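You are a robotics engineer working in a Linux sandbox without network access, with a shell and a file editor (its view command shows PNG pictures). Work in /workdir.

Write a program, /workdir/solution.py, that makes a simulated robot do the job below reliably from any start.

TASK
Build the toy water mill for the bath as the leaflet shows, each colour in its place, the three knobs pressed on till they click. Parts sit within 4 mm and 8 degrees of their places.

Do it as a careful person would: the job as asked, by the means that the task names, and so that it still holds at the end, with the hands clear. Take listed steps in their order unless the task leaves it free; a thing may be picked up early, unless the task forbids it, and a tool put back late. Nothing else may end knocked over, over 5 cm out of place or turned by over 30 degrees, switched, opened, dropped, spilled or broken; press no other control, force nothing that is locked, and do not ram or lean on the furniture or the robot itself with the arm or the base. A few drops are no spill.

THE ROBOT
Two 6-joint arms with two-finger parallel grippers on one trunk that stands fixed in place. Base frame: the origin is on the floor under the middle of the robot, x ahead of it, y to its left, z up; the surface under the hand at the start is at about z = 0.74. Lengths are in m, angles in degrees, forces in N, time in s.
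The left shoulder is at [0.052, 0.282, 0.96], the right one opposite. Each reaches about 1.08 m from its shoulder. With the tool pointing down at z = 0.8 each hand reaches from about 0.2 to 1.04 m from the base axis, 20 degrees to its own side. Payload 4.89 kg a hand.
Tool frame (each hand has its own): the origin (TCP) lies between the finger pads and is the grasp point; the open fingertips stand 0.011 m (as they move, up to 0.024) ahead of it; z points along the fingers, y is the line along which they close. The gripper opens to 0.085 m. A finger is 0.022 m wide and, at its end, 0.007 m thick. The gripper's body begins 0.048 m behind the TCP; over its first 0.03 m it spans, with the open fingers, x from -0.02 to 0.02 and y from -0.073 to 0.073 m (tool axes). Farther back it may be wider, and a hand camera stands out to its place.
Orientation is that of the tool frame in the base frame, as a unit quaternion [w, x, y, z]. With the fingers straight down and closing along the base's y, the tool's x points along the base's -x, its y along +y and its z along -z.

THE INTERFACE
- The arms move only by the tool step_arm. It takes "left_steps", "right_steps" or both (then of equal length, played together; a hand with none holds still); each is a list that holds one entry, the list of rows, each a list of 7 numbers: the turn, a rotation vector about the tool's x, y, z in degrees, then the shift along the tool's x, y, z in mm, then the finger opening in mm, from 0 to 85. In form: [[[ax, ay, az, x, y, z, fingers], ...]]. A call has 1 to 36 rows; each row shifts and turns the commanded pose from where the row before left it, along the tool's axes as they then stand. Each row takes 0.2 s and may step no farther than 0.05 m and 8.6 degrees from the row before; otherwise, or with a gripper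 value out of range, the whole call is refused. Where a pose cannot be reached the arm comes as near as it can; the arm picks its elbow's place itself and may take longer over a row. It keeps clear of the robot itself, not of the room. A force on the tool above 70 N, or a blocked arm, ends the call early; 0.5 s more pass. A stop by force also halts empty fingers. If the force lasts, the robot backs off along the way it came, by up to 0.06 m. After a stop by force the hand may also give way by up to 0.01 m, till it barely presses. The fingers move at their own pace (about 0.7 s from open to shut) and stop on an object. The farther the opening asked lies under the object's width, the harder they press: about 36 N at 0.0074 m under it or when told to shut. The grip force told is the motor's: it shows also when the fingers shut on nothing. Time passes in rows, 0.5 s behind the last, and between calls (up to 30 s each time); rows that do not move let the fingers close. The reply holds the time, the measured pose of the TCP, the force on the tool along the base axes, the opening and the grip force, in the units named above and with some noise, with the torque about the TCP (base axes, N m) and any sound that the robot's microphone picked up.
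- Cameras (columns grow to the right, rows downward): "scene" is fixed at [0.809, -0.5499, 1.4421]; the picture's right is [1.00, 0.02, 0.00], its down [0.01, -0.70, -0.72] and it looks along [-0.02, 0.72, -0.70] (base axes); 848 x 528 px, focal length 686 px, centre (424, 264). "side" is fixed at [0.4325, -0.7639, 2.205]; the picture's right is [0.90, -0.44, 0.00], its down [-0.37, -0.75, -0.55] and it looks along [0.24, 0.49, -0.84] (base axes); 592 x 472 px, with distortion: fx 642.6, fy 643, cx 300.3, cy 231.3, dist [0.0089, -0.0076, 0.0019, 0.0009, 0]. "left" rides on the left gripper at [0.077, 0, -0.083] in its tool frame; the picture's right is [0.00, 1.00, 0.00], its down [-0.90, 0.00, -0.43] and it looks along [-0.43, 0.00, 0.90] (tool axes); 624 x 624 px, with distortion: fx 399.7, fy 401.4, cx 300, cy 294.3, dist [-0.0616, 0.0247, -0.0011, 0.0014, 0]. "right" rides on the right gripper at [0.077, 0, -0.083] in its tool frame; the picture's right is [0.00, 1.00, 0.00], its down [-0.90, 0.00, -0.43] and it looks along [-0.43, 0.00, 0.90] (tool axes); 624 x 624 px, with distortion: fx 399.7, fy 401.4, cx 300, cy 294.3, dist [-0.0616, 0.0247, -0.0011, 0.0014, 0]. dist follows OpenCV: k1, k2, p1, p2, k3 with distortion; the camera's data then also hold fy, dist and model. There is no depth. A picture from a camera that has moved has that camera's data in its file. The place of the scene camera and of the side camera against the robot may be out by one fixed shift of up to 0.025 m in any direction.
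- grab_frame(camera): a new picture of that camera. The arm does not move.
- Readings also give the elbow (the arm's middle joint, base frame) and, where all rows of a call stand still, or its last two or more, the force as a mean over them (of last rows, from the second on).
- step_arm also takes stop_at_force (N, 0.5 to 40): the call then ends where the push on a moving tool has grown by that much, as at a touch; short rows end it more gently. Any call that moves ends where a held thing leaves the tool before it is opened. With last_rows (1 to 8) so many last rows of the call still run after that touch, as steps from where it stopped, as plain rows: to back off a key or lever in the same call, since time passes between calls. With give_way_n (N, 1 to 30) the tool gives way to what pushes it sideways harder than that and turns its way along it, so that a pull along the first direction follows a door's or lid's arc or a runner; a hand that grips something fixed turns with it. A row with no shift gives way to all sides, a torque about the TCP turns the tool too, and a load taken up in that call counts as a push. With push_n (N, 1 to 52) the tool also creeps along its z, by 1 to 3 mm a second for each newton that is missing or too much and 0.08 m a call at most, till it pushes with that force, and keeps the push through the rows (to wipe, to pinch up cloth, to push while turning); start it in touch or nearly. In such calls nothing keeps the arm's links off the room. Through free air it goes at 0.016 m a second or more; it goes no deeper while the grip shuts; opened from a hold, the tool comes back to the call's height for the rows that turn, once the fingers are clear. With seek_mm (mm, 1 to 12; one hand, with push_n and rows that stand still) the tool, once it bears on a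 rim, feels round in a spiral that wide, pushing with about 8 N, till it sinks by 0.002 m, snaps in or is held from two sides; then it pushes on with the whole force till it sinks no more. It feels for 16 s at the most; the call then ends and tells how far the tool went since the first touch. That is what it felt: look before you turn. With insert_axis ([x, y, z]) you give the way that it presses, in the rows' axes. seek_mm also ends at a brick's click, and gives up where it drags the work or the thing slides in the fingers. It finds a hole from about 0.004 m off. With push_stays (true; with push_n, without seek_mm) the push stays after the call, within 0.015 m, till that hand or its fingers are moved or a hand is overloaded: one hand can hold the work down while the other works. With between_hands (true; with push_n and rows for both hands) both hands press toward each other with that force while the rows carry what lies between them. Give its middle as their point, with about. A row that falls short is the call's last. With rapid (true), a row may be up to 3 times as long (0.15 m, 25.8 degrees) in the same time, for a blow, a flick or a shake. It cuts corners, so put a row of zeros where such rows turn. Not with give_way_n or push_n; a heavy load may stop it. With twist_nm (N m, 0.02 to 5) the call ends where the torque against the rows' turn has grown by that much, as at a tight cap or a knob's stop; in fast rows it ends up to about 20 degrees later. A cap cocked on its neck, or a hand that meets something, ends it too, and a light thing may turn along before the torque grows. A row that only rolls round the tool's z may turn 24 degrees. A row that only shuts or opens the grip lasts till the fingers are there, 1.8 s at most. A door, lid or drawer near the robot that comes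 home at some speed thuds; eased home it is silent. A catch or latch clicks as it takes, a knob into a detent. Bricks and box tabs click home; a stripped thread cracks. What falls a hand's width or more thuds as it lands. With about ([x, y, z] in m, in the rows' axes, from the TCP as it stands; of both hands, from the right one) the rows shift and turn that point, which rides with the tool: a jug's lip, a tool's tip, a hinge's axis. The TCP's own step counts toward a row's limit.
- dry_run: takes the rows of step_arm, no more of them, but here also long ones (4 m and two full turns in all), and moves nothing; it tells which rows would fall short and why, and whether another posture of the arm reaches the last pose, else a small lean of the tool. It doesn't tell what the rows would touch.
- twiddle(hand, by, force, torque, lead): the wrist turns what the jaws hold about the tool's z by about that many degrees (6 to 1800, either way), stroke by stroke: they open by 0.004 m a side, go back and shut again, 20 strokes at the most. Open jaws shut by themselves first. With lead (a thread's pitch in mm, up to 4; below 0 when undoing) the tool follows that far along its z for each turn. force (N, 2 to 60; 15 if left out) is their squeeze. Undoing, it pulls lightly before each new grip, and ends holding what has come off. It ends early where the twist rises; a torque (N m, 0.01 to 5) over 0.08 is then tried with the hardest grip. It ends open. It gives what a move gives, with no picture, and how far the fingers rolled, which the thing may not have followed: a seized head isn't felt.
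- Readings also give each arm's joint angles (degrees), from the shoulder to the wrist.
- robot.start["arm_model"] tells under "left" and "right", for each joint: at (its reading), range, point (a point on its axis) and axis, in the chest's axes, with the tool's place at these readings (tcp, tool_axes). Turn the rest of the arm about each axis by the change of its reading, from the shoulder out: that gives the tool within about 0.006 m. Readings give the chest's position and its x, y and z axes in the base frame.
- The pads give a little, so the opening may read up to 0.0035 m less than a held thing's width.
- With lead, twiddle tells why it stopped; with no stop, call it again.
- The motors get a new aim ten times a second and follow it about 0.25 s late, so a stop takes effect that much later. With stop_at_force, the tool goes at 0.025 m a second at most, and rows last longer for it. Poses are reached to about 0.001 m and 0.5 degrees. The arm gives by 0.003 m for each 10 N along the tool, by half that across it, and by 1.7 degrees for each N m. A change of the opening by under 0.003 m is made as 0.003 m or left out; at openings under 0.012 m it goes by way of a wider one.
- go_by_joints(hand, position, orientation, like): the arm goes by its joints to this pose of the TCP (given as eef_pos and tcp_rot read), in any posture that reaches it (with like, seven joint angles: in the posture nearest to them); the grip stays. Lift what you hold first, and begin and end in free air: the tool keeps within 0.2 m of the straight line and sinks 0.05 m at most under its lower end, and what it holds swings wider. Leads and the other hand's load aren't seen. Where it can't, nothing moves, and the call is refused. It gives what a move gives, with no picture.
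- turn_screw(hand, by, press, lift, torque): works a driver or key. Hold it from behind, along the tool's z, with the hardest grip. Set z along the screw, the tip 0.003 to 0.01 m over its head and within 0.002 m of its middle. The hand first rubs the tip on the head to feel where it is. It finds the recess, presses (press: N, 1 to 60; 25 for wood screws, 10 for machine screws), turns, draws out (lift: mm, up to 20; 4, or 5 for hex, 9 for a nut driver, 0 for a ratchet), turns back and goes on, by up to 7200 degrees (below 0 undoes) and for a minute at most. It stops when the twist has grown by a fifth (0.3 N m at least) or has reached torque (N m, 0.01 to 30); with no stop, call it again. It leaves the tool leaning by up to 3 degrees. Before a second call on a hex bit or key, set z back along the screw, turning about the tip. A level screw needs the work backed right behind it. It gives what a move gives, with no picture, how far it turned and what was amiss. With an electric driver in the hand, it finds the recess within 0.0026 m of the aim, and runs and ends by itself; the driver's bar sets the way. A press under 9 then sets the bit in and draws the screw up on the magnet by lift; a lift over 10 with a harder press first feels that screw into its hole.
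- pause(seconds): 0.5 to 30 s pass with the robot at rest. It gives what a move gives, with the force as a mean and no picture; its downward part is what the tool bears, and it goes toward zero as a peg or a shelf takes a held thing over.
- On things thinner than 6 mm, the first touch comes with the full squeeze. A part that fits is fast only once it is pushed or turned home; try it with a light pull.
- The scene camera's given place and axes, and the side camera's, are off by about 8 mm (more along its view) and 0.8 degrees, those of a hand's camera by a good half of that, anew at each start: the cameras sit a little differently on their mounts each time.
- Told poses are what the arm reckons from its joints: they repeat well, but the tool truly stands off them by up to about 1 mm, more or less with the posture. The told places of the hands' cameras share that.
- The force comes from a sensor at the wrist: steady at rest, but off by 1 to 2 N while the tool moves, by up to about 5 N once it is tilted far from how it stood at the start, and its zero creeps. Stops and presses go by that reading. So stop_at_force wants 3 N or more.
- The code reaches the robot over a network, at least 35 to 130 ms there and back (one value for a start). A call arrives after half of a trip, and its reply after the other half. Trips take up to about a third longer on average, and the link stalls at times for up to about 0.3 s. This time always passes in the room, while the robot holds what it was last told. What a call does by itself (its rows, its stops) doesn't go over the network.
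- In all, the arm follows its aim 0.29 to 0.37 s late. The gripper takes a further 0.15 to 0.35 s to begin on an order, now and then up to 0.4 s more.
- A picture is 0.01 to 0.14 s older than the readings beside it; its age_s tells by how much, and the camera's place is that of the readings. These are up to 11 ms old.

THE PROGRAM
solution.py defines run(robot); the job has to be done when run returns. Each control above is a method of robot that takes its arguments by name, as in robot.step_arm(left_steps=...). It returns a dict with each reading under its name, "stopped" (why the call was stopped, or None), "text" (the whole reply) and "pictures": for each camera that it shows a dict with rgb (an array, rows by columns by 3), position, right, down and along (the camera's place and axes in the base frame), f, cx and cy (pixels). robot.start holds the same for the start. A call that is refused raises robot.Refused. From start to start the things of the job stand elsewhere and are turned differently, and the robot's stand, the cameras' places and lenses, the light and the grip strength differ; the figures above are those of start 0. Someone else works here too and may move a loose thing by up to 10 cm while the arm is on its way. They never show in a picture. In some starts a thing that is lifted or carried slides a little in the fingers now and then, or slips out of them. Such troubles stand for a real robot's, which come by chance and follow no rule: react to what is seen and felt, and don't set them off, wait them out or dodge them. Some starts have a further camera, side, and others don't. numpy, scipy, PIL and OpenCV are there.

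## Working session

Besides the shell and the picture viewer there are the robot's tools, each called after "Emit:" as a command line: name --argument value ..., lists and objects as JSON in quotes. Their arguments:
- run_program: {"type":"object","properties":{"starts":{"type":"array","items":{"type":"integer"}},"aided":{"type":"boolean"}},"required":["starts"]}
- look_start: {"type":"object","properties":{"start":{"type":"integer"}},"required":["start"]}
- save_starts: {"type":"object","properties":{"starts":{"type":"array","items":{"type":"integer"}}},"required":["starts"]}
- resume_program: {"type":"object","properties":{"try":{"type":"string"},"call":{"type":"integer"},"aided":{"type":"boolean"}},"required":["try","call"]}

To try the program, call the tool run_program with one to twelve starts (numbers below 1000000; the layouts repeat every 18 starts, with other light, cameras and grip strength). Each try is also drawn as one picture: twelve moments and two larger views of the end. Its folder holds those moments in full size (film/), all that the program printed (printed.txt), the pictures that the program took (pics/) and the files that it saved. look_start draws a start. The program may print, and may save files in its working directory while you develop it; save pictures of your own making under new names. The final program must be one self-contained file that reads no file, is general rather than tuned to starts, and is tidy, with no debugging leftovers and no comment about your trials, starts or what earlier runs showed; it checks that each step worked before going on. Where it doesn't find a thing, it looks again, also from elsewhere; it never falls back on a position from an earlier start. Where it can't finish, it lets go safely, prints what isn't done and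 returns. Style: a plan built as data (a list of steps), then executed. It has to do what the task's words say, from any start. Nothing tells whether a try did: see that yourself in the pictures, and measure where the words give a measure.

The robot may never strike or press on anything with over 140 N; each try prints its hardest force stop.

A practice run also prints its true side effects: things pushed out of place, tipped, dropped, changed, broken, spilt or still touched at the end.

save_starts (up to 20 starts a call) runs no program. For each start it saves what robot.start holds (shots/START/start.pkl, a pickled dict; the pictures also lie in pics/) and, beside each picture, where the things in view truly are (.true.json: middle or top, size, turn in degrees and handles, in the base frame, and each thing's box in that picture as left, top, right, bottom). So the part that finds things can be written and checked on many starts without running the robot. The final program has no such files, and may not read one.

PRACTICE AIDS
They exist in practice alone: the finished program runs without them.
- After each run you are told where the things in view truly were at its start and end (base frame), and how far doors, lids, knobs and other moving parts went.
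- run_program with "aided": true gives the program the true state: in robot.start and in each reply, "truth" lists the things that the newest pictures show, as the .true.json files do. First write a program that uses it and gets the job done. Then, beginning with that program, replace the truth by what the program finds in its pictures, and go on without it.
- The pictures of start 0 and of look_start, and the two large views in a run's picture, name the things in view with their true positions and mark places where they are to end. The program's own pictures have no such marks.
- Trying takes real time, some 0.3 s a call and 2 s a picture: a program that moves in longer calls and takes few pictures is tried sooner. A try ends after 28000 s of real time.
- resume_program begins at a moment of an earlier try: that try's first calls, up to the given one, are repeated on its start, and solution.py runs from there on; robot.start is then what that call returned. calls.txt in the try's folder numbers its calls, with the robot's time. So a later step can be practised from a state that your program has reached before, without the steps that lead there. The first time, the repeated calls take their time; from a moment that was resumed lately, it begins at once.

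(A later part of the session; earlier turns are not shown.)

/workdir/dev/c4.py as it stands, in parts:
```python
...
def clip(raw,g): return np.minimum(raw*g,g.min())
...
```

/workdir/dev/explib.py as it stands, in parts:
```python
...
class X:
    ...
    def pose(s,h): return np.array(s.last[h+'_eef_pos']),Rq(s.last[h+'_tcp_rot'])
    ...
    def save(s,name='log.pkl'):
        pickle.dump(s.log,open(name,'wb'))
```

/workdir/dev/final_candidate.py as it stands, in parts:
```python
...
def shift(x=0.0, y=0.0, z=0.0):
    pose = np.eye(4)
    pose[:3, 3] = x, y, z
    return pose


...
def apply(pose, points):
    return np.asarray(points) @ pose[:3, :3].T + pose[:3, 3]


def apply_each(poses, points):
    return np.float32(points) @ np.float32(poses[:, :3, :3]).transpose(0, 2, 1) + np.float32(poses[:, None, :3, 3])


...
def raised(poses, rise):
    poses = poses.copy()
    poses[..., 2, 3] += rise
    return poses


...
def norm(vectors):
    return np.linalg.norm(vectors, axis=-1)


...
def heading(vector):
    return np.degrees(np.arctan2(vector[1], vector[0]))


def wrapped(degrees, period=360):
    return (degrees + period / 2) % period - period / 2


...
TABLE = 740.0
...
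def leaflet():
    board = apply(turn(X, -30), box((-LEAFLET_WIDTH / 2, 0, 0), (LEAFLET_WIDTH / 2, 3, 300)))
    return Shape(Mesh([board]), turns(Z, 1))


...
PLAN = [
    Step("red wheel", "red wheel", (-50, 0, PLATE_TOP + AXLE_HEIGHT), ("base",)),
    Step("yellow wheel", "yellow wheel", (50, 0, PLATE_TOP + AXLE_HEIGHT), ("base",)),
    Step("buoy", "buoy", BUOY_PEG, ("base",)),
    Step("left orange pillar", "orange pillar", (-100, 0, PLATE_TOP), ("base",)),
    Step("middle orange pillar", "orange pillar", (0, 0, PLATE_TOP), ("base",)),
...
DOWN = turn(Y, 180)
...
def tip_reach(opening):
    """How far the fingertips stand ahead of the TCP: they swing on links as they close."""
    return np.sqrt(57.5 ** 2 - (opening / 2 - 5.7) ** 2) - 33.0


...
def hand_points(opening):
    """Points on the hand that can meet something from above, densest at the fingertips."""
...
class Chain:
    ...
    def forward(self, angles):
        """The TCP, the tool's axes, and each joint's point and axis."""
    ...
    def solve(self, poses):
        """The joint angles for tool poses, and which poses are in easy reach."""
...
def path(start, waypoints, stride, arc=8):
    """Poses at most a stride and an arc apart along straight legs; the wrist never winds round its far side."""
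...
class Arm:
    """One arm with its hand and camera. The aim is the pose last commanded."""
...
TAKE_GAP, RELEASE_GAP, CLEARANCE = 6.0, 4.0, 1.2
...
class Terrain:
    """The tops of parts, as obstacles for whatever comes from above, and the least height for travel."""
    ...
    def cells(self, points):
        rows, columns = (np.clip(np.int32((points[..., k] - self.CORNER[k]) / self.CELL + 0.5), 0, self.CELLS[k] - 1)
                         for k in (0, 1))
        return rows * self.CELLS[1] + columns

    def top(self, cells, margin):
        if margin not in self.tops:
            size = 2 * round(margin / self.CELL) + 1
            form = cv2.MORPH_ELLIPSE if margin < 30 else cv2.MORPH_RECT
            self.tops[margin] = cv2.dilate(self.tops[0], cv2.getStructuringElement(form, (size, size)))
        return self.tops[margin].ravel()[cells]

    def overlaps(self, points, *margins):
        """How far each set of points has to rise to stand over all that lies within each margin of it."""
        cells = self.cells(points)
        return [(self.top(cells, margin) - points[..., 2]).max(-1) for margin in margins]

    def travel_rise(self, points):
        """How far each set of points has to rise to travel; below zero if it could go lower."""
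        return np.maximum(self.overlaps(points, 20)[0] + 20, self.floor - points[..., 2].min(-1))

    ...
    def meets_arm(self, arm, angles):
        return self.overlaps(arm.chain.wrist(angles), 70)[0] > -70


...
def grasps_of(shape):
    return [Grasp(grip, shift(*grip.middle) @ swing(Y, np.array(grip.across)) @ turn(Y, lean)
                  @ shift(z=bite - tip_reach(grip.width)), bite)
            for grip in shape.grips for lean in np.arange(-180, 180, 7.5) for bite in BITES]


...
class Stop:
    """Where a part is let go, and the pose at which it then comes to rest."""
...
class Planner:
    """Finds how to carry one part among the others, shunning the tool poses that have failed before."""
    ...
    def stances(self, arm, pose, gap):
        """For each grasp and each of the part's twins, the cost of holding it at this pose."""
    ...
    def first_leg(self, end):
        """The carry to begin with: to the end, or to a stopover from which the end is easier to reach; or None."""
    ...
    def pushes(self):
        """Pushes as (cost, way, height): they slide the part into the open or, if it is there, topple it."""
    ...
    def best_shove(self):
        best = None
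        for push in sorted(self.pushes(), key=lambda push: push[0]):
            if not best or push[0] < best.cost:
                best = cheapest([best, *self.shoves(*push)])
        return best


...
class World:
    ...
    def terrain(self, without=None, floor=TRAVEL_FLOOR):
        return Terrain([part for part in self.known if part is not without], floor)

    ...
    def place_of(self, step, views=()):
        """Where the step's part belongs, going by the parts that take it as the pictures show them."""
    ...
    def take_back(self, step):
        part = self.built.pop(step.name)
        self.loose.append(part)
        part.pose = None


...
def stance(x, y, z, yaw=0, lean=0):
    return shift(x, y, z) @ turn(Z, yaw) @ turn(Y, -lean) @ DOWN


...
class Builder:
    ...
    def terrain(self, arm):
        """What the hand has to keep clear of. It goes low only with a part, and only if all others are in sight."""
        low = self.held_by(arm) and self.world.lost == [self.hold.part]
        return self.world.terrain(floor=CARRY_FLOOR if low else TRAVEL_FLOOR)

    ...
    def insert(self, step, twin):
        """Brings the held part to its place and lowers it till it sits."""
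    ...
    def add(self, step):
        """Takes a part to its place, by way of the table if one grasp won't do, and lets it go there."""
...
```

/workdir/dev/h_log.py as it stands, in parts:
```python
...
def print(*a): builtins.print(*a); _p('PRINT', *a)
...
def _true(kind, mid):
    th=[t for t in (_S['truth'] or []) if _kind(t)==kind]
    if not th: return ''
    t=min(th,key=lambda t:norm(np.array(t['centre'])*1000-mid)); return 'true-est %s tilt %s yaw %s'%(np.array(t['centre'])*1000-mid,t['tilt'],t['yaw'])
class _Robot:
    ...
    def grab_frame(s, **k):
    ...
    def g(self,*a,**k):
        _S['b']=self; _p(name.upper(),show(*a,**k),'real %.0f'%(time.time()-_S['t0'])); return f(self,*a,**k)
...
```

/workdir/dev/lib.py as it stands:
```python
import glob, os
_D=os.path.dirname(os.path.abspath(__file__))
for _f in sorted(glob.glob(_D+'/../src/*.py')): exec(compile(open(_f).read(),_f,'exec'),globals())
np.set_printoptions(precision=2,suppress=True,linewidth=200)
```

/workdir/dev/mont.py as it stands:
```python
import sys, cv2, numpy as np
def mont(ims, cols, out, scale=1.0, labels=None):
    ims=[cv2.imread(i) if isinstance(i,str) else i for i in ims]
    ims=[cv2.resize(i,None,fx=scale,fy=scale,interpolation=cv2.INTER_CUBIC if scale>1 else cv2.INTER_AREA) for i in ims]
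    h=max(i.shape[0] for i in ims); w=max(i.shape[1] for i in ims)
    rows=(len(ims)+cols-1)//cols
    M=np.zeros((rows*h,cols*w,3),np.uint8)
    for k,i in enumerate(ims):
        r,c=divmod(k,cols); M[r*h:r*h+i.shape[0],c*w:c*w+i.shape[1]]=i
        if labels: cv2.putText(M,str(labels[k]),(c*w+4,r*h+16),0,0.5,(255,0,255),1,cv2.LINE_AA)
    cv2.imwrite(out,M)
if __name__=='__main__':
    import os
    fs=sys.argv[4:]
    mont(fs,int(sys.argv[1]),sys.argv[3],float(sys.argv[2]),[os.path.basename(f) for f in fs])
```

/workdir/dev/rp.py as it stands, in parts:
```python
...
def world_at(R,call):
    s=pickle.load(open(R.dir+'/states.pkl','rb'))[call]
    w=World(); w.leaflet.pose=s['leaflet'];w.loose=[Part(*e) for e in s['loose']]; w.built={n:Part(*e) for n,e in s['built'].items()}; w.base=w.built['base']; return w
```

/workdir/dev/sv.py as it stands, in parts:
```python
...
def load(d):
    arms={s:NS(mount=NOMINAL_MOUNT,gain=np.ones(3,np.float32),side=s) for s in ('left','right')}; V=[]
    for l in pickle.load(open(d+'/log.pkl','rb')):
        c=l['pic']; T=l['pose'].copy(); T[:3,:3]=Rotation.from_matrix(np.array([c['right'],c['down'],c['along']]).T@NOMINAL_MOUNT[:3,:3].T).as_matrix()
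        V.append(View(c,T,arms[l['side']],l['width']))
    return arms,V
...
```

```bash
cd /workdir; cat > solution.py <<'E'
import numpy as np, cv2
def run(robot):
    s=robot.start
    print(s['text'][:1500])
    for cam in ('left','scene'):
        r=robot.grab_frame(camera=cam)
    for t in (r.get('truth') or []): 
        if isinstance(t,dict): print(t['name'],t['centre'],t['tilt'],t['yaw'])
    r=robot.pause(seconds=0.5); print(r['text'][:900])
E
python3 - <<'E'
import json,glob,os
for f in sorted(glob.glob('/workdir/runs/025_start81/pics/*_left.json')+glob.glob('/workdir/runs/025_start81/pics/*_right.json'),key=os.path.basename):
    j=json.load(open(f)); print(os.path.basename(f)[:-5],[round(x*1000) for x in j['position']],end='; ')
E
echo; grep -c grab runs/025_start81/calls.txt; grep grab runs/025_start81/calls.txt | cut -d' ' -f1 | tr '\n' ' '
```

```text
000_left [460, 304, 1115]; 000_right [580, -330, 1119]; 004_left [632, 169, 1074]; 006_left [716, 233, 1070]; 009_left [717, 346, 1068]; 011_left [623, 429, 1074]; 015_right [624, -130, 1072]; 018_right [711, -124, 1067]; 020_right [711, -82, 1068]; 024_left [756, 412, 949]; 027_left [755, 412, 846]; 032_left [805, 185, 921]; 035_left [807, 184, 908]; 041_left [807, 184, 949]; 044_left [589, 360, 947]; 047_left [590, 361, 846]; 052_left [808, 84, 920]; 054_left [807, 85, 910]; 060_left [808, 84, 949]; 063_left [714, 87, 959]; 065_left [716, 90, 849]; 070_left [785, 8, 923]; 073_left [785, 7, 891]; 079_left [785, 7, 964]; 081_left [766, 322, 956]; 084_left [766, 324, 881]; 088_left [871, 320, 971]; 091_left [871, 322, 922]; 097_left [872, 321, 970]; 099_left [839, 359, 956]; 102_left [838, 360, 885]; 106_left [832, 199, 959]; 109_left [833, 197, 927]; 114_left [832, 198, 969]; 117_left [907, 327, 942]; 119_left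 [908, 329, 856]; 124_left [842, 127, 946]; 126_left [842, 128, 897]; 132_left [842, 128, 956]; 134_left [680, 290, 960]; 139_left [632, 168, 1073]; 141_left [717, 233, 1069]; 143_left [717, 346, 1070]; 145_left [623, 429, 1074]; 149_right [622, -130, 1072]; 151_right [712, -123, 1068]; 153_right [712, -81, 1067]; 157_left [530, 94, 918]; 159_left [750, -47, 917]; 163_left [752, 234, 917]; 165_left [707, 208, 953]; 168_left [706, 209, 846]; 172_left [894, 254, 988]; 174_left [895, 253, 979]; 180_left [895, 254, 1000]; 182_left [778, -155, 897]; 184_left [778, -156, 796]; 189_left [774, 185, 953]; 191_left [776, 185, 942]; 196_left [776, 185, 956]; 199_left [683, -47, 939]; 201_left [684, -48, 826]; 205_left [796, 36, 968]; 207_left [795, 35, 958]; 213_left [795, 36, 953]; 215_left [710, -105, 951]; 217_left [710, -104, 850]; 222_left [851, 162, 980]; 224_left [852, 162, 956]; 229_left [852, 161, 981]; 231_left [653, 179, 944]; 233_left [656, 184, 829]; 238_left [845, 123, 974]; 240_left [845, 124, 961]; 245_left [845, 124, 980]; 247_left [816, 82, 987]; 257_left [792, -77, 920]; 259_left [792, -74, 850]; 263_left [835, 337, 1024]; 265_left [835, 337, 972]; 271_left [835, 337, 1009]; 273_left [751, -51, 944]; 275_left [751, -46, 869]; 279_left [810, 186, 1026]; 282_left [810, 185, 991]; 287_left [809, 185, 1036]; 289_left [664, -44, 959]; 291_left [664, -44, 846]; 296_left [894, 264, 1057]; 298_left [895, 264, 1046]; 303_left [895, 264, 1041]; 305_left [708, 221, 952]; 307_left [709, 220, 840]; 311_left [805, 236, 1050]; 314_left [805, 235, 1039]; 319_left [805, 235, 1058]; 321_left [810, 235, 1061]; 330_left [686, 123, 956]; 333_left [687, 124, 840]; 337_left [809, 160, 1050]; 339_left [808, 159, 1039]; 344_left [808, 159, 1058]; 346_left [807, 160, 1056]; 355_left [679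, 316, 947]; 357_left [680, 316, 854]; 361_left [850, 261, 1056]; 363_left [851, 262, 1043]; 368_left [851, 263, 1065]; 370_left [672, 447, 948]; 373_left [673, 444, 851]; 377_left [808, 209, 1086]; 379_left [808, 210, 1075]; 384_left [808, 210, 1088]; 386_left [739, 136, 1028]; 388_left [795, 17, 1004]; 390_left [867, 288, 1033]; 
114
3 5 7 9 12 14 16 19 21 25 27 32 34 36 40 42 47 49 51 55 57 62 64 66 70 72 77 79 81 85 87 92 94 96 100 102 107 109 113 115 117 119 122 124 126 129 131 134 136 138 142 144 149 151 153 157 159 164 166 168 172 174 179 181 183 187 189 194 196 198 202 204 209 211 220 222 226 228 233 235 237 241 243 248 250 252 256 258 263 265 267 271 273 278 280 289 291 295 297 302 304 312 314 318 320 325 327 329 333 335 340 342 344 346 
```

Emit:
resume_program --try "025_start82" --call 204 --aided true

```text
start 82: the program ran to its end; ended at 474 s after 3 calls; force stops 0; side effects: wm high2 is still touched; picture: runs/027_start82/film.png
truly, at the start (base frame, m): water mill base middle [0.864, 0.155, 0.768], turned -91.0 degrees; orange mill pillar middle [0.865, 0.354, 0.789], turned -54.0 degrees; green mill pillar middle [0.928, -0.034, 0.786], turned -90.0 degrees; orange mill pillar middle [0.921, 0.376, 0.789], turned -95.0 degrees; green mill pillar middle [0.839, -0.017, 0.786], turned -112.0 degrees; purple mill pillar middle [0.998, 0.33, 0.794], turned -63.0 degrees; red paddle wheel middle [0.802, 0.463, 0.766], turned -108.0 degrees; yellow paddle wheel middle [0.662, 0.357, 0.766], turned -106.0 degrees; pink paddle wheel middle [0.891, -0.12, 0.766], turned -89.0 degrees; long mill bridge middle [0.652, 0.164, 0.765], turned -91.0 degrees; short mill bridge middle [0.689, -0.086, 0.744], turned -89.0 degrees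; mill spinner middle [0.772, -0.045, 0.747], turned -92.0 degrees; small mill funnel middle [0.77, -0.116, 0.758], turned -86.0 degrees; large mill funnel middle [0.755, 0.349, 0.762], turned -96.0 degrees; mill sieve middle [0.694, 0.445, 0.753], turned -88.0 degrees; toy buoy middle [0.739, 0.05, 0.763], turned -105.0 degrees
truly, at the end (base frame, m): water mill base middle [0.864, 0.155, 0.768], turned -91.0 degrees; orange mill pillar middle [0.864, 0.254, 0.804], turned 2.0 degrees; green mill pillar middle [0.928, -0.034, 0.786], turned -90.0 degrees; orange mill pillar middle [0.862, 0.154, 0.804], turned 177.0 degrees; green mill pillar middle [0.857, 0.239, 0.921], turned -88.0 degrees; purple mill pillar middle [0.86, 0.053, 0.808], turned -109.0 degrees; red paddle wheel middle [0.865, 0.205, 0.788], turned -92.0 degrees; yellow paddle wheel middle [0.862, 0.106, 0.788], turned -92.0 degrees; pink paddle wheel middle [0.858, 0.201, 0.871], turned -153.0 degrees; long mill bridge middle [0.859, 0.152, 0.854], turned -91.0 degrees; short mill bridge middle [0.689, -0.086, 0.744], turned -89.0 degrees; mill spinner middle [0.858, 0.052, 0.844], turned -179.0 degrees; small mill funnel middle [0.954, 0.162, 0.758], turned 121.0 degrees; large mill funnel middle [0.755, 0.349, 0.762], turned -96.0 degrees; mill sieve middle [0.694, 0.445, 0.753], turned -88.0 degrees; toy buoy middle [0.818, 0.068, 0.778], turned -94.0 degrees
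e_s: 472.4
left_eef_pos: [0.8656, 0.2524, 0.9571]
left_tcp_rot: [0.116, -0.483, 0.865, 0.067]
left_wrist_force: [0.3, 0.7, 0.4]
left_torque: [-0.03, 0.04, -0.02]
left_grip_width: 0.0216
left_gripper_force: 31.8
left_joint angles: [6.5, 46.5, 0.0, 54.4, 107.4, 104.0, 64.0]
left_elbow: [0.365, 0.378, 1.2529]
right_eef_pos: [0.5191, -0.4798, 1.0402]
right_tcp_rot: [0.001, 0.001, 1.0, 0.001]
right_wrist_force: [-0.2, 0.4, -0.6]
right_torque: [-0.06, -0.02, 0.01]
right_grip_width: 0.06
right_gripper_force: 0.1
right_joint angles: [-24.3, -4.8, 0.0, 109.8, 105.0, 89.8, -24.2]
right_elbow: [0.03, -0.399, 1.383]
left joints allow a turn about the tool's z of: [240.0, -110.0]
chest position: [0.0001, -0.0003, 0.9599]
chest axes: [[1.0, 0.0, -0.0001], [0.0, 1.0, -0.0001], [0.0001, 0.0001, 1.0]]
stopped in row 2 (left hand): the force on the tool changed by as much as was asked; the commanded pose now lies on the row's line, as far along as the tool got
water mill base [0.864, 0.155, 0.768] 0 -91.0
orange mill pillar [0.864, 0.254, 0.804] 4 2.0
green mill pillar [0.928, -0.034, 0.786] 0 -90.0
orange mill pillar [0.862, 0.154, 0.804] 3 177.0
green mill pillar [0.857, 0.24, 0.921] 46 -88.0
purple mill pillar [0.86, 0.054, 0.808] 3 -109.0
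red paddle wheel [0.865, 0.205, 0.788] 9 -92.0
yellow paddle wheel [0.862, 0.106, 0.788] 9 -92.0
pink paddle wheel [0.858, 0.202, 0.871] 90 -178.0
long mill bridge [0.859, 0.153, 0.854] 4 -91.0
short mill bridge [0.689, -0.086, 0.744] 0 -89.0
mill spinner [0.859, 0.053, 0.844] 4 -179.0
small mill funnel [0.954, 0.162, 0.758] 0 121.0
large mill funnel [0.755, 0.349, 0.762] 0 -96.0
mill sieve [0.694, 0.445, 0.753] 0 -88.0
toy buoy [0.818, 0.068, 0.778] 0 -94.0
time_s: 473.6
left_eef_pos: [0.8654, 0.2512, 0.9574]
left_tcp_rot: [0.114, -0.483, 0.866, 0.064]
left_wrist_force: [0.2, 0.8, 1.0]
left_mean force: [0.26, 0.71, 0.89]
left_torque: [0.06, 0.05, -0.02]
left_grip_width: 0.0216
left_gripper_force: 31.4
left_joint angles: [6.4, 46.4, 0.0, 54.4, 107.3, 103.5, 64.0]
left_elbow: [0.3651, 0.379, 1.2531]
right_eef_pos: [0.519, -0.4798, 1.0402]
right_tcp_rot: [0.001, 0.001, 1.0, 0.001]
right_wrist_force: [-0.4, 0.2, -0.3]
right_mean force: [-0.17, 0.41, -0.48]
right_torque: [-0.01, -0.05, 0.02]
right_grip_width: 0.06
right_gripper_force: 0.1
right_joint angles: [-24.3, -4.8, 0.0, 109.8, 105.0, 89.8, -24.2]
right_elbow: [0.03, -0.399, 1.383]
chest position: [0.0, -0.0003, 0.9599]
chest axes: [[1.0, 0.0, 0.0], [0.0, 1.0, 0.0], [0.0, 0.0, 1.0]]
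```

```bash
cd /workdir; cp solution.py dev/probe.py; cp dev/final_candidate.py solution.py; ls runs/027_start82 runs/027_start82/pics; python3 - <<'E'
from PIL import Image
import glob
fs=sorted(glob.glob('/workdir/runs/027_start82/pics/*.png'))
print(fs)
ims=[Image.open(f).convert('RGB') for f in fs[-2:]]
ims.insert(0,Image.open('/workdir/runs/025_start82/pics/238_left.png').convert('RGB'))
W=sum(i.width for i in ims); im=Image.new('RGB',(W,624)); x=0
for i in ims: im.paste(i,(x,0)); x+=i.width
im.save('/workdir/view/s82c.png')
E
```

```text
runs/027_start82:
calls.txt
film
film.png
pics
printed.txt
solution.py

runs/027_start82/pics:
241_left.json
241_left.png
242_scene.json
242_scene.png
['/workdir/runs/027_start82/pics/241_left.png', '/workdir/runs/027_start82/pics/242_scene.png']
```

View /workdir/view/s82c.png

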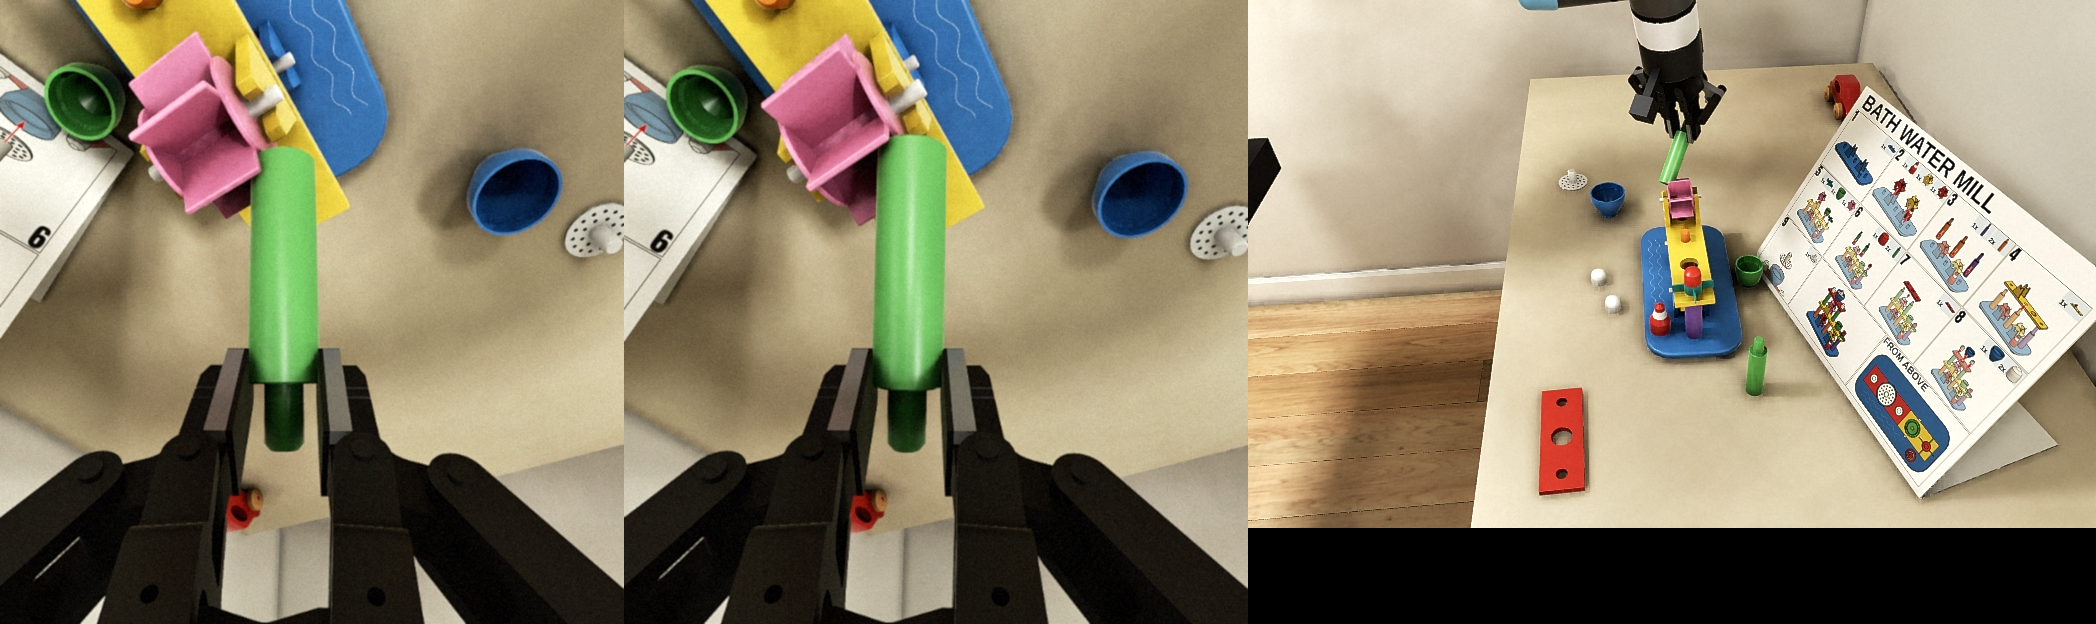

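```bash
cd /workdir; cat > solution.py <<'E'
def run(robot):
    print(robot.start['text'][:330])
    for cam in ('left','scene'):
        r=robot.grab_frame(camera=cam)
    for t in (r.get('truth') or []):
        if isinstance(t,dict) and ('green' in t['name'] or 'small' in t['name'] or 'long' in t['name']): print(t['name'],t['centre'],t['tilt'],t['yaw'])
E
cp solution.py dev/probe.py
```

```text
(no output)
```

Emit:
resume_program --try "025_start82" --call 201 --aided true

```text
start 82: the program ran to its end; ended at 466 s after 2 calls; force stops 0; side effects: wm high2 is still touched; picture: runs/028_start82/film.png
truly, at the start (base frame, m): water mill base middle [0.864, 0.155, 0.768], turned -91.0 degrees; orange mill pillar middle [0.865, 0.354, 0.789], turned -54.0 degrees; green mill pillar middle [0.928, -0.034, 0.786], turned -90.0 degrees; orange mill pillar middle [0.921, 0.376, 0.789], turned -95.0 degrees; green mill pillar middle [0.839, -0.017, 0.786], turned -112.0 degrees; purple mill pillar middle [0.998, 0.33, 0.794], turned -63.0 degrees; red paddle wheel middle [0.802, 0.463, 0.766], turned -108.0 degrees; yellow paddle wheel middle [0.662, 0.357, 0.766], turned -106.0 degrees; pink paddle wheel middle [0.891, -0.12, 0.766], turned -89.0 degrees; long mill bridge middle [0.652, 0.164, 0.765], turned -91.0 degrees; short mill bridge middle [0.689, -0.086, 0.744], turned -89.0 degrees; mill spinner middle [0.772, -0.045, 0.747], turned -92.0 degrees; small mill funnel middle [0.77, -0.116, 0.758], turned -86.0 degrees; large mill funnel middle [0.755, 0.349, 0.762], turned -96.0 degrees; mill sieve middle [0.694, 0.445, 0.753], turned -88.0 degrees; toy buoy middle [0.739, 0.05, 0.763], turned -105.0 degrees
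truly, at the end (base frame, m): water mill base middle [0.864, 0.155, 0.768], turned -91.0 degrees; orange mill pillar middle [0.866, 0.255, 0.803], turned 3.0 degrees; green mill pillar middle [0.928, -0.034, 0.786], turned -90.0 degrees; orange mill pillar middle [0.864, 0.156, 0.803], turned 176.0 degrees; green mill pillar middle [0.839, -0.017, 0.787], turned -118.0 degrees; purple mill pillar middle [0.862, 0.056, 0.808], turned -110.0 degrees; red paddle wheel middle [0.865, 0.205, 0.788], turned -92.0 degrees; yellow paddle wheel middle [0.862, 0.106, 0.788], turned -92.0 degrees; pink paddle wheel middle [0.864, 0.205, 0.87], turned -91.0 degrees; long mill bridge middle [0.864, 0.156, 0.853], turned -92.0 degrees; short mill bridge middle [0.689, -0.086, 0.744], turned -89.0 degrees; mill spinner middle [0.862, 0.056, 0.843], turned 179.0 degrees; small mill funnel middle [0.862, 0.105, 0.846], turned -119.0 degrees; large mill funnel middle [0.755, 0.349, 0.762], turned -96.0 degrees; mill sieve middle [0.694, 0.445, 0.753], turned -88.0 degrees; toy buoy middle [0.818, 0.068, 0.778], turned -94.0 degrees
time_s: 466.1
left_eef_pos: [0.8373, -0.0183, 0.8304]
left_tcp_rot: [0.126, -0.308, 0.942, 0.039]
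left_wrist_force: [-0.1, 0.2, 0.3]
left_mean force: [-0.17, 0.3, 0.35]
left_torque: [-0.03, 0.01, -0.03]
left_grip_width: 0.0211
left_gripper_force: 30.7
left_joint angles: [24.3, 63.2, 0.0, 41.7, 112.6, 103.0, 59.7]
left_elbow: [0.
green mill pillar [0.928, -0.034, 0.786] 0 -90.0
green mill pillar [0.839, -0.017, 0.787] 0 -118.0
long mill bridge [0.864, 0.156, 0.853] 0 -92.0
small mill funnel [0.862, 0.105, 0.846] 0 -119.0
```

```bash
cd /workdir; cp dev/final_candidate.py solution.py; cp -r src dev/src_v1; cat > dev/b1.py <<'E'
from rp import *
import time
d='../runs/026_start82'
S=pickle.load(open(d+'/states.pkl','rb')); print([(c,len(s['built'])) for c,s in S.items()])
c=[c for c,s in S.items() if 'red knob' in s['clicked']][0]
st=S[c]; w=world_at(NS(dir=d),c); arms=[Arm(NS(start=st['start']),k) for k in ('left','right')]
print(w.leaflet.pose.round(2)); print(apply(w.leaflet.pose,[(-210,0,0),(210,0,0)]))
step=[s for s in PLAN if s.name=='small funnel'][0]
p=w.built[step.name]; w.take_back(step); p.pose=shift(954,162,TABLE)
P=Planner(arms,p,w.terrain(p),[])
t=time.time(); place=w.place_of(step)
print([P.stances(a,p.pose,TAKE_GAP).min() for a in arms], P.first_leg(Stop(place,place)), time.time()-t)
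print([(round(c,1),w_.round(),h) for c,w_,h in P.pushes()]); print(P.best_shove())
T=w.terrain().tops[0][250:480,300:620]
img=cv2.applyColorMap(np.uint8(np.clip((T-730)*1.2,0,255)),cv2.COLORMAP_JET)[::-1,::-1]
cv2.imwrite('../view/t82.png',cv2.resize(img,None,fx=3,fy=3,interpolation=cv2.INTER_NEAREST))
E
cd dev; cat sv.py; python3 b1.py
```

```text
from lib import *
import pickle,json,time,sys
from types import SimpleNamespace as NS
from mont import mont
NAMES={'water mill base':'base','long mill bridge':'long bridge','short mill bridge':'short bridge','mill spinner':'spinner','mill sieve':'sieve','toy buoy':'buoy'}
def kind_of(n): return NAMES.get(n) or n.replace(' mill','').replace(' paddle','')
def truth_of(start):
    T={}
    for f in ('scene','side','left','right'):
        try: th=json.load(open('../shots/%d/pics/000_%s.true.json'%(start%18,f)))['things']
        except FileNotFoundError: continue
        for t in th:
            k=kind_of(t['name']); e=(np.array(t['centre'])*1000,t['yaw'])
            if all(norm(e[0]-o[0])>5 for o in T.get(k,[])): T.setdefault(k,[]).append(e)
    return T
def load(d):
    arms={s:NS(mount=NOMINAL_MOUNT,gain=np.ones(3,np.float32),side=s) for s in ('left','right')}; V=[]
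    for l in pickle.load(open(d+'/log.pkl','rb')):
        c=l['pic']; T=l['pose'].copy(); T[:3,:3]=Rotation.from_matrix(np.array([c['right'],c['down'],c['along']]).T@NOMINAL_MOUNT[:3,:3].T).as_matrix()
        V.append(View(c,T,arms[l['side']],l['width']))
    return arms,V
if __name__=='__main__':
  for n in map(int,sys.argv[1:]):
    arms,V=load('../runs/006_start%d'%n); T=truth_of(n); t=time.time()
    for s,a in arms.items():
        vs=[v for v in V if v.arm is a]; balance_colours(a,vs); calibrate_mount(a,vs); print(n,s,a.gain,step_between(NOMINAL_MOUNT,a.mount))
    print('t %.1f'%(time.time()-t)); known=[]
    for kind in KINDS:
      for _ in range(max(1,sum(s.kind==kind for s in PLAN))):
        p=Part(kind); t=time.time(); G=guesses(p,V,known,p.shape.rests[:1]); t1=time.time()
        F=[fit_part(p,g,V,known,ON_TABLE,(6,4,2.5)) for _,g in G[:3]]
        p.pose=F[0].pose; known.append(p)
        e=min((p.middle-c for c,y in T.get(kind,[(p.middle,0)])),key=norm)[:2]
        print('%-14s'%kind,e,' | '.join('%.2f %.2f %d'%(s,f.support,f.count) for (s,_),f in zip(G,F)),'t %.1f %.1f'%(t1-t,time.time()-t1))
    for it in range(3):
        for s,a in arms.items(): calibrate_mount(a,[v for v in V if v.arm is a],known)
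        for p in known: p.pose=fit_part(p,p.pose,V,known,ON_TABLE,(2.5,)).pose
        print([step_between(NOMINAL_MOUNT,a.mount) for a in arms.values()])
[(16, 1), (32, 2), (47, 3), (63, 4), (79, 5), (94, 6), (109, 7), (124, 8), (139, 9), (155, 10), (171, 11), (194, 12), (210, 13), (225, 14), (240, 15), (263, 16), (287, 17), (303, 18)]
[[   0.28    0.96    0.   1025.  ]
 [  -0.96    0.28    0.     -8.  ]
 [   0.      0.      1.    740.  ]
 [   0.      0.      0.      1.  ]]
[[ 967.12  193.86  740.  ]
 [1082.88 -209.86  740.  ]]
[np.float64(inf), np.float64(inf)] None 0.47802305221557617
[(np.float64(45.5), array([ 0., 60.,  0.]), np.float64(742.5)), (np.float64(47.1), array([ 0., 60.,  0.]), np.float64(752.0)), (np.float64(48.7), array([ 0., 60.,  0.]), np.float64(761.5)), (np.float64(50.2), array([ 0., 60.,  0.]), np.float64(771.0)), (np.float64(42.3), array([ -0., -60.,   0.]), np.float64(742.5)), (np.float64(43.9), array([ -0., -60.,   0.]), np.float64(752.0)), (np.float64(45.5), array([ -0., -60.,   0.]), np.float64(761.5)), (np.float64(47.1), array([ -0., -60.,   0.]), np.float64(771.0)), (np.float64(49.1), array([ 23., -55.,   0.]), np.float64(742.5)), (np.float64(50.7), array([ 23., -55.,   0.]), np.float64(752.0)), (np.float64(52.3), array([ 23., -55.,   0.]), np.float64(761.5)), (np.float64(53.9), array([ 23., -55.,   0.]), np.float64(771.0))]
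None
```

View /workdir/view/t82.png

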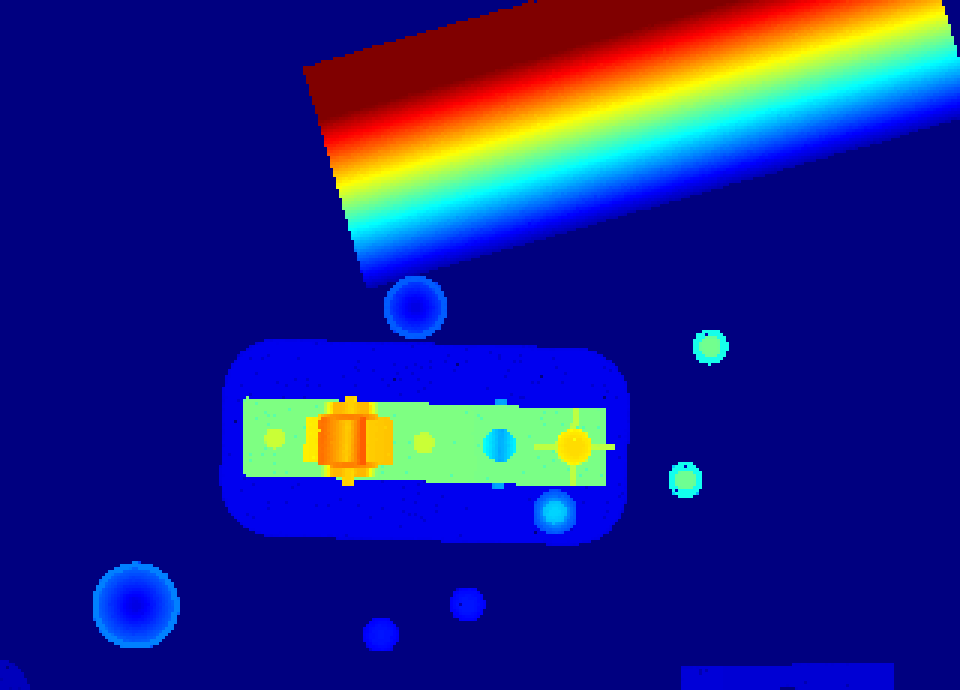

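```bash
cd /workdir/dev; cat >> b1.py <<'E'
def why(arm, part, tools, width, gap, terrain):
    opening = round(width + 2 * gap)
    hand = hand_points(opening) + Z * (tip_reach(width) - tip_reach(opening))
    upright = (tools[:, 2, 2] < -0.54) & (np.abs(tools[:, 2, 1]) < 0.35)
    unwound = np.einsum("nij,ij->n", tools[:, :3, :3], DOWN[:3, :3]) > -0.85
    live = np.flatnonzero(upright & unwound); n0=len(live)
    live = live[apply_each(tools[live], hand[ConvexHull(hand).vertices])[..., 2].min(1) > TABLE + CLEARANCE]
    points = apply_each(tools[live], hand); n1=len(live)
    ov=terrain.overlaps(points,2)[0]; own=Terrain([part]).overlaps(points, 0)[0] < -CLEARANCE
    print(arm.side,n0,n1,'own',own.sum(),'free',((ov<-CLEARANCE)&own).sum())
    live,points,ov=live[own],points[own],ov[own]
    if not len(live): return
    rise = np.maximum(terrain.travel_rise(points), terrain.travel_rise(part.points(8))) + 15
    (low, easy), (high, easy_high) = arm.chain.solve(tools[live]), arm.chain.solve(raised(tools[live], rise))
    ma=terrain.meets_arm(arm,low); seen=set()
    for k in np.argsort(ov):
        T=tools[live[k]]; key='%.0f/%.0f'%(np.degrees(np.arcsin(-T[2,0])),wrapped(heading(T[:,1])-90))
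        if key in seen: continue
        seen.add(key); j=np.argmax(terrain.top(terrain.cells(points[k]),2)-points[k][:,2])
        print('  ',key,'ov %.1f'%ov[k],'z %.0f'%T[2,3],'rise %.0f'%rise[k],easy[k],easy_high[k],'arm',ma[k],'worst',hand[j].round(),points[k][j].round())
        if len(seen)>13: break
for arm in arms[:1]:
    for grip, grasps in itertools.groupby(grasps_of(p.shape), lambda g: g.grip):
        tools = (p.pose @ p.shape.twins @ np.array([g.tool for g in grasps])[:, None]).reshape(-1, 4, 4)
        why(arm,p,tools,grip.width,TAKE_GAP,P.terrain)
E
python3 b1.py | tail -32
```

```text
[(16, 1), (32, 2), (47, 3), (63, 4), (79, 5), (94, 6), (109, 7), (124, 8), (139, 9), (155, 10), (171, 11), (194, 12), (210, 13), (225, 14), (240, 15), (263, 16), (287, 17), (303, 18)]
[[   0.28    0.96    0.   1025.  ]
 [  -0.96    0.28    0.     -8.  ]
 [   0.      0.      1.    740.  ]
 [   0.      0.      0.      1.  ]]
[[ 967.12  193.86  740.  ]
 [1082.88 -209.86  740.  ]]
[np.float64(inf), np.float64(inf)] None 0.3917362689971924
[(np.float64(45.5), array([ 0., 60.,  0.]), np.float64(742.5)), (np.float64(47.1), array([ 0., 60.,  0.]), np.float64(752.0)), (np.float64(48.7), array([ 0., 60.,  0.]), np.float64(761.5)), (np.float64(50.2), array([ 0., 60.,  0.]), np.float64(771.0)), (np.float64(42.3), array([ -0., -60.,   0.]), np.float64(742.5)), (np.float64(43.9), array([ -0., -60.,   0.]), np.float64(752.0)), (np.float64(45.5), array([ -0., -60.,   0.]), np.float64(761.5)), (np.float64(47.1), array([ -0., -60.,   0.]), np.float64(771.0)), (np.float64(49.1), array([ 23., -55.,   0.]), np.float64(742.5)), (np.float64(50.7), array([ 23., -55.,   0.]), np.float64(752.0)), (np.float64(52.3), array([ 23., -55.,   0.]), np.float64(761.5)), (np.float64(53.9), array([ 23., -55.,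   0.]), np.float64(771.0))]
None
left 2835 2709 own 2709 free 38
   -0/45 ov -16.5 z 793 rise 133 False False arm True worst [ 4. 34. 23.] [928. 183. 770.]
   -0/30 ov -16.5 z 793 rise 133 False False arm True worst [11. 34. 23.] [928. 186. 770.]
   -7/15 ov -15.5 z 793 rise 133 False False arm False worst [100.  22. -62.] [863. 160. 868.]
   -7/30 ov -10.4 z 793 rise 133 False False arm False worst [-62. -45. -76.] [1041.  160.  860.]
   -0/15 ov -3.7 z 793 rise 133 False False arm True worst [ 84.  22. -62.] [867. 162. 855.]
   -7/45 ov -3.3 z 793 rise 133 False False arm False worst [-62. -45. -76.] [1038.  183.  860.]
   -0/-135 ov -3.1 z 793 rise 133 False False arm False worst [ 84.  22. -62.] [1029.  206.  855.]
   -0/135 ov -1.5 z 793 rise 133 False False arm False worst [ 11. -34.  23.] [985. 178. 770.]
   -0/150 ov 1.3 z 793 rise 133 False False arm False worst [100. -22. -62.] [1052.  131.  855.]
   -23/-75 ov 6.1 z 791 rise 133 False False arm False worst [-14.  58. -17.] [1017.  150.  802.]
   23/105 ov 6.1 z 791 rise 133 False False arm False worst [ 14. -58. -17.] [1017.  150.  802.]
   15/105 ov 6.2 z 792 rise 133 False False arm True worst [-20.  66. -33.] [889. 150. 830.]
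   -15/-75 ov 6.2 z 792 rise 133 False False arm True worst [ 20. -66. -33.] [889. 150. 830.]
   -15/15 ov 6.4 z 792 rise 133 False False arm False worst [-62.  27. -76.] [1030.  210.  850.]
left 0 0 own 0 free 0
```

```bash
cd /workdir/dev; cat > b2.py <<'E'
from rp import *
d='../runs/026_start82'
S=pickle.load(open(d+'/states.pkl','rb')); st=S[194]
arms=[Arm(NS(start=st['start']),k) for k in ('left','right')]
a=arms[0]; print(a.chain.ranges, a.chain.angles); print(a.chain.points.round(), a.chain.axes.round(2), a.chain.tcp)
for y in (0,100,162,280):
  for lean in (0,7.5,15,30):
    row=[]
    for z in (793,860,930):
        xs=np.arange(850,1150,2.); T=np.array([stance(x,y,z,30,lean) for x in xs])
        ang,easy=a.chain.solve(T); tcp=a.chain.forward(ang)[0]; ok=norm(tcp-T[:,:3,3])<1
        row.append('z%d easy %s ok %s (elbow %s)'%(z,xs[easy].max() if easy.any() else None,xs[ok].max() if ok.any() else None,ang[easy][-1,2].round() if easy.any() else None))
    print(y,lean,' | '.join(row))
E
python3 b2.py
```

```text
[[-170.  170.]
 [ -95.  112.]
 [   2.  164.]
 [ -66.  273.]
 [-170.  170.]
 [-175.  175.]] [  0.61   2.34 109.74 112.08  89.99   0.57]
[[  60.  420.  960.]
 [  58.  282.  960.]
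 [  77.  412. 1384.]
 [ 440.  409. 1237.]
 [ 439.  282. 1237.]
 [ 539.  281. 1137.]] [[ 0.    0.   -1.  ]
 [ 0.01  1.    0.  ]
 [ 0.01  1.    0.  ]
 [-0.01 -1.    0.  ]
 [ 1.   -0.01  0.  ]
 [ 0.    0.    1.  ]] [539.1 280.6 995.1]
0 0 z793 easy 874.0 ok 880.0 (elbow 15.0) | z860 easy 864.0 ok 870.0 (elbow 15.0) | z930 easy None ok 852.0 (elbow None)
0 7.5 z793 easy 894.0 ok 898.0 (elbow 15.0) | z860 easy 884.0 ok 890.0 (elbow 16.0) | z930 easy 868.0 ok 874.0 (elbow 15.0)
0 15 z793 easy 912.0 ok 918.0 (elbow 15.0) | z860 easy 904.0 ok 910.0 (elbow 15.0) | z930 easy 890.0 ok 894.0 (elbow 14.0)
0 30 z793 easy 942.0 ok 948.0 (elbow 16.0) | z860 easy 938.0 ok 944.0 (elbow 15.0) | z930 easy 928.0 ok 932.0 (elbow 14.0)
100 0 z793 easy 918.0 ok 924.0 (elbow 16.0) | z860 easy 908.0 ok 914.0 (elbow 16.0) | z930 easy 892.0 ok 896.0 (elbow 15.0)
100 7.5 z793 easy 940.0 ok 944.0 (elbow 15.0) | z860 easy 932.0 ok 936.0 (elbow 15.0) | z930 easy 916.0 ok 920.0 (elbow 15.0)
100 15 z793 easy 960.0 ok 966.0 (elbow 16.0) | z860 easy 954.0 ok 958.0 (elbow 15.0) | z930 easy 940.0 ok 944.0 (elbow 14.0)
100 30 z793 easy 994.0 ok 998.0 (elbow 15.0) | z860 easy 990.0 ok 996.0 (elbow 16.0) | z930 easy 980.0 ok 986.0 (elbow 16.0)
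162 0 z793 easy 940.0 ok 944.0 (elbow 14.0) | z860 easy 930.0 ok 934.0 (elbow 15.0) | z930 easy 914.0 ok 918.0 (elbow 15.0)
162 7.5 z793 easy 962.0 ok 966.0 (elbow 15.0) | z860 easy 954.0 ok 958.0 (elbow 15.0) | z930 easy 938.0 ok 944.0 (elbow 16.0)
162 15 z793 easy 984.0 ok 988.0 (elbow 15.0) | z860 easy 976.0 ok 982.0 (elbow 16.0) | z930 easy 964.0 ok 968.0 (elbow 14.0)
162 30 z793 easy 1020.0 ok 1024.0 (elbow 14.0) | z860 easy 1016.0 ok 1020.0 (elbow 15.0) | z930 easy 1006.0 ok 1010.0 (elbow 15.0)
280 0 z793 easy 966.0 ok 970.0 (elbow 14.0) | z860 easy 956.0 ok 960.0 (elbow 15.0) | z930 easy 940.0 ok 944.0 (elbow 16.0)
280 7.5 z793 easy 990.0 ok 994.0 (elbow 16.0) | z860 easy 982.0 ok 986.0 (elbow 16.0) | z930 easy 968.0 ok 972.0 (elbow 15.0)
280 15 z793 easy 1014.0 ok 1018.0 (elbow 15.0) | z860 easy 1008.0 ok 1012.0 (elbow 15.0) | z930 easy 994.0 ok 998.0 (elbow 16.0)
280 30 z793 easy 1052.0 ok 1056.0 (elbow 16.0) | z860 easy 1050.0 ok 1054.0 (elbow 15.0) | z930 easy 1040.0 ok 1044.0 (elbow 16.0)
```

```bash
cd /workdir; ls runs/*/out.txt | wc -l; ls runs/*/log.pkl | wc -l; grep -h "SLID" runs/*/out.txt | sed 's/true-est/|/' | cut -c1-150 | awk 'NR<=60'; echo; grep -c "slipped" runs/*/printed.txt | grep -v ":0" | tr '\n' ' '
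```

```text
90
89
    SLID red wheel 107/109 d [-0.59 -0.02 -3.29  0.07 -0.52 -0.04] | [ 0.51  0.12 -0.7 ] tilt 1 yaw -89.0
    SLID pink wheel 96/96 d [  0.04  -0.59 -10.59   0.36   0.09   0.04] | [-0.01 -0.27 -0.18] tilt 1 yaw -89.0
    SLID sieve 38/42 d [-1.86  0.15 -1.99 -0.   -0.04 -0.02] | [ 0.82  0.16 -3.27] tilt 0 yaw -108.0
    SLID sieve 4/28 d [ -0.99   0.12 -10.19   0.03   1.18   0.02] | [-0.27 -0.34  9.61] tilt 0 yaw -97.0
    SLID orange pillar 112/119 d [ -0.3    0.12 -13.81   0.69  -0.7    0.01] | [ 0.39  0.95 -0.04] tilt 1 yaw 159.0
    SLID pink wheel 106/108 d [ 0.02 -0.03 -9.78 -0.08  0.09 -0.05] | [-0.11  0.56 -0.35] tilt 0 yaw -90.0
    SLID green pillar 93/99 d [ 0.23  0.02 -6.12 -0.09  0.46 -0.  ] | [-1.55 -1.08  0.18] tilt 0 yaw -55.0
    SLID long bridge 241/297 d [  0.59   0.88 -23.     0.19   0.27   1.2 ] | [0.46 0.66 0.2 ] tilt 0 yaw -75.0
    SLID purple pillar 76/122 d [ -0.33  -0.39 -13.41  -1.84  -1.64  -0.1 ] | [ 0.01 -0.65 -7.97] tilt 2 yaw -116.0
    SLID pink wheel 88/94 d [ 0.46  0.64 -2.82  0.71 -0.55 -0.17] | [ 0.67  0.86 -0.97] tilt 119 yaw 166.0
    SLID green pillar 82/84 d [-0.21  0.29 -2.71 -0.05 -0.22 -0.04] | [ 0.02  0.19 -0.09] tilt 1 yaw -128.0
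    SLID short bridge 243/244 d [-0.07  0.25 -3.65  1.1   0.06  0.05] | [ 0.22  0.35 -0.17] tilt 1 yaw -81.0
    SLID orange pillar 61/105 d [ -0.96   1.2  -13.96   1.61   1.33  -0.01] | [  0.91  -1.34 -13.58] tilt 0 yaw -167.0
    SLID orange pillar 101/111 d [ -0.06   0.25 -12.34  -0.06  -0.17  -0.04] | [ 0.14 -0.52 -1.25] tilt 1 yaw -167.0
    SLID small funnel 63/70 d [ 0.63 -1.11 -2.82 -4.12 -2.56 -0.01] | [-0.78  0.99  2.62] tilt 0 yaw -136.0
    SLID long bridge 239/301 d [  0.01   0.38 -21.75  -0.14   0.11  -0.01] | [ 0.07 -0.45 -0.37] tilt 0 yaw -93.0
    SLID long bridge 215/279 d [ -0.36   0.58 -21.4    0.04   0.55  -0.7 ] | [ 0.02  0.95 -0.35] tilt 0 yaw -92.0
    SLID long bridge 155/251 d [  0.14   0.71 -26.37   0.82  -0.02   0.01] | [ 0.33  0.5  -1.41] tilt 0 yaw -91.0
    SLID pink wheel 105/110 d [-0.61 -0.08 -2.22 -0.02 -0.34  0.04] 
    SLID pink wheel 91/92 d [ 0.06 -0.05 -6.43  0.53  0.09  0.08] 
    SLID pink wheel 91/99 d [ 0.4  -0.03 -1.81 -0.26 -3.04 -0.  ] 
    SLID white knob 5/10 d [  1.03   0.   -10.2   -0.01   0.73   0.  ] 
    SLID orange pillar 80/110 d [  1.21   0.64 -10.26   0.92  -4.81  -0.26] 
    SLID orange pillar 114/115 d [ 1.15  2.85 -7.16  2.24 -0.95 -0.18] 
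    SLID orange pillar 107/109 d [ 2.13 -0.31 -0.26 -0.4  -2.85 -0.15] 
    SLID pink wheel 92/93 d [-0.22 -0.04 -4.51 -0.04  1.01 -0.01] 
    SLID small funnel 63/78 d [ 0.67 -1.06 -2.55 -3.   -2.02 -0.02] 
    SLID yellow wheel 112/113 d [-0.11 -0.07 -2.82 -0.06 -0.61  0.1 ] 
    SLID purple pillar 99/101 d [ 0.65  0.07 -2.97  0.12 -1.4   0.01] 
    SLID pink wheel 95/98 d [ 0.4  -0.03 -1.14 -0.01 -2.28  0.12] 
    SLID white knob 18/18 d [-1.85  0.08 -5.53  0.04  0.71 -0.01] 
    SLID red knob 22/30 d [-3.54 -1.51 -0.89  0.45 -1.41 -0.15] 

runs/007_start1/printed.txt:1 runs/008_start1/printed.txt:4 runs/009_start1/printed.txt:1 runs/010_start1/printed.txt:1 runs/011_start10/printed.txt:2 runs/011_start12/printed.txt:1 runs/013_start0/printed.txt:3 runs/013_start14/printed.txt:4 runs/013_start16/printed.txt:2 runs/013_start17/printed.txt:2 runs/013_start3/printed.txt:4 runs/013_start7/printed.txt:3 runs/014_start17/printed.txt:3 runs/014_start3/printed.txt:4 runs/014_start5/printed.txt:5 runs/014_start8/printed.txt:5 runs/014_start9/printed.txt:5 runs/015_start19/printed.txt:1 runs/015_start24/printed.txt:1 runs/016_start22/printed.txt:5 runs/016_start25/printed.txt:6 runs/016_start28/printed.txt:6 runs/016_start31/printed.txt:2 runs/016_start33/printed.txt:2 runs/017_start42/printed.txt:3 runs/019_start44/printed.txt:2 runs/019_start46/printed.txt:1 runs/019_start47/printed.txt:2 runs/019_start49/printed.txt:1 runs/019_start55/printed.txt:1 runs/020_start56/printed.txt:2 runs/021_start23/printed.txt:3 runs/021_start26/printed.txt:3 runs/021_start27/printed.txt:1 runs/021_start30/printed.txt:2 runs/021_start32/printed.txt:1 runs/025_start84/printed.txt:3 runs/025_start85/printed.txt:1 
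```

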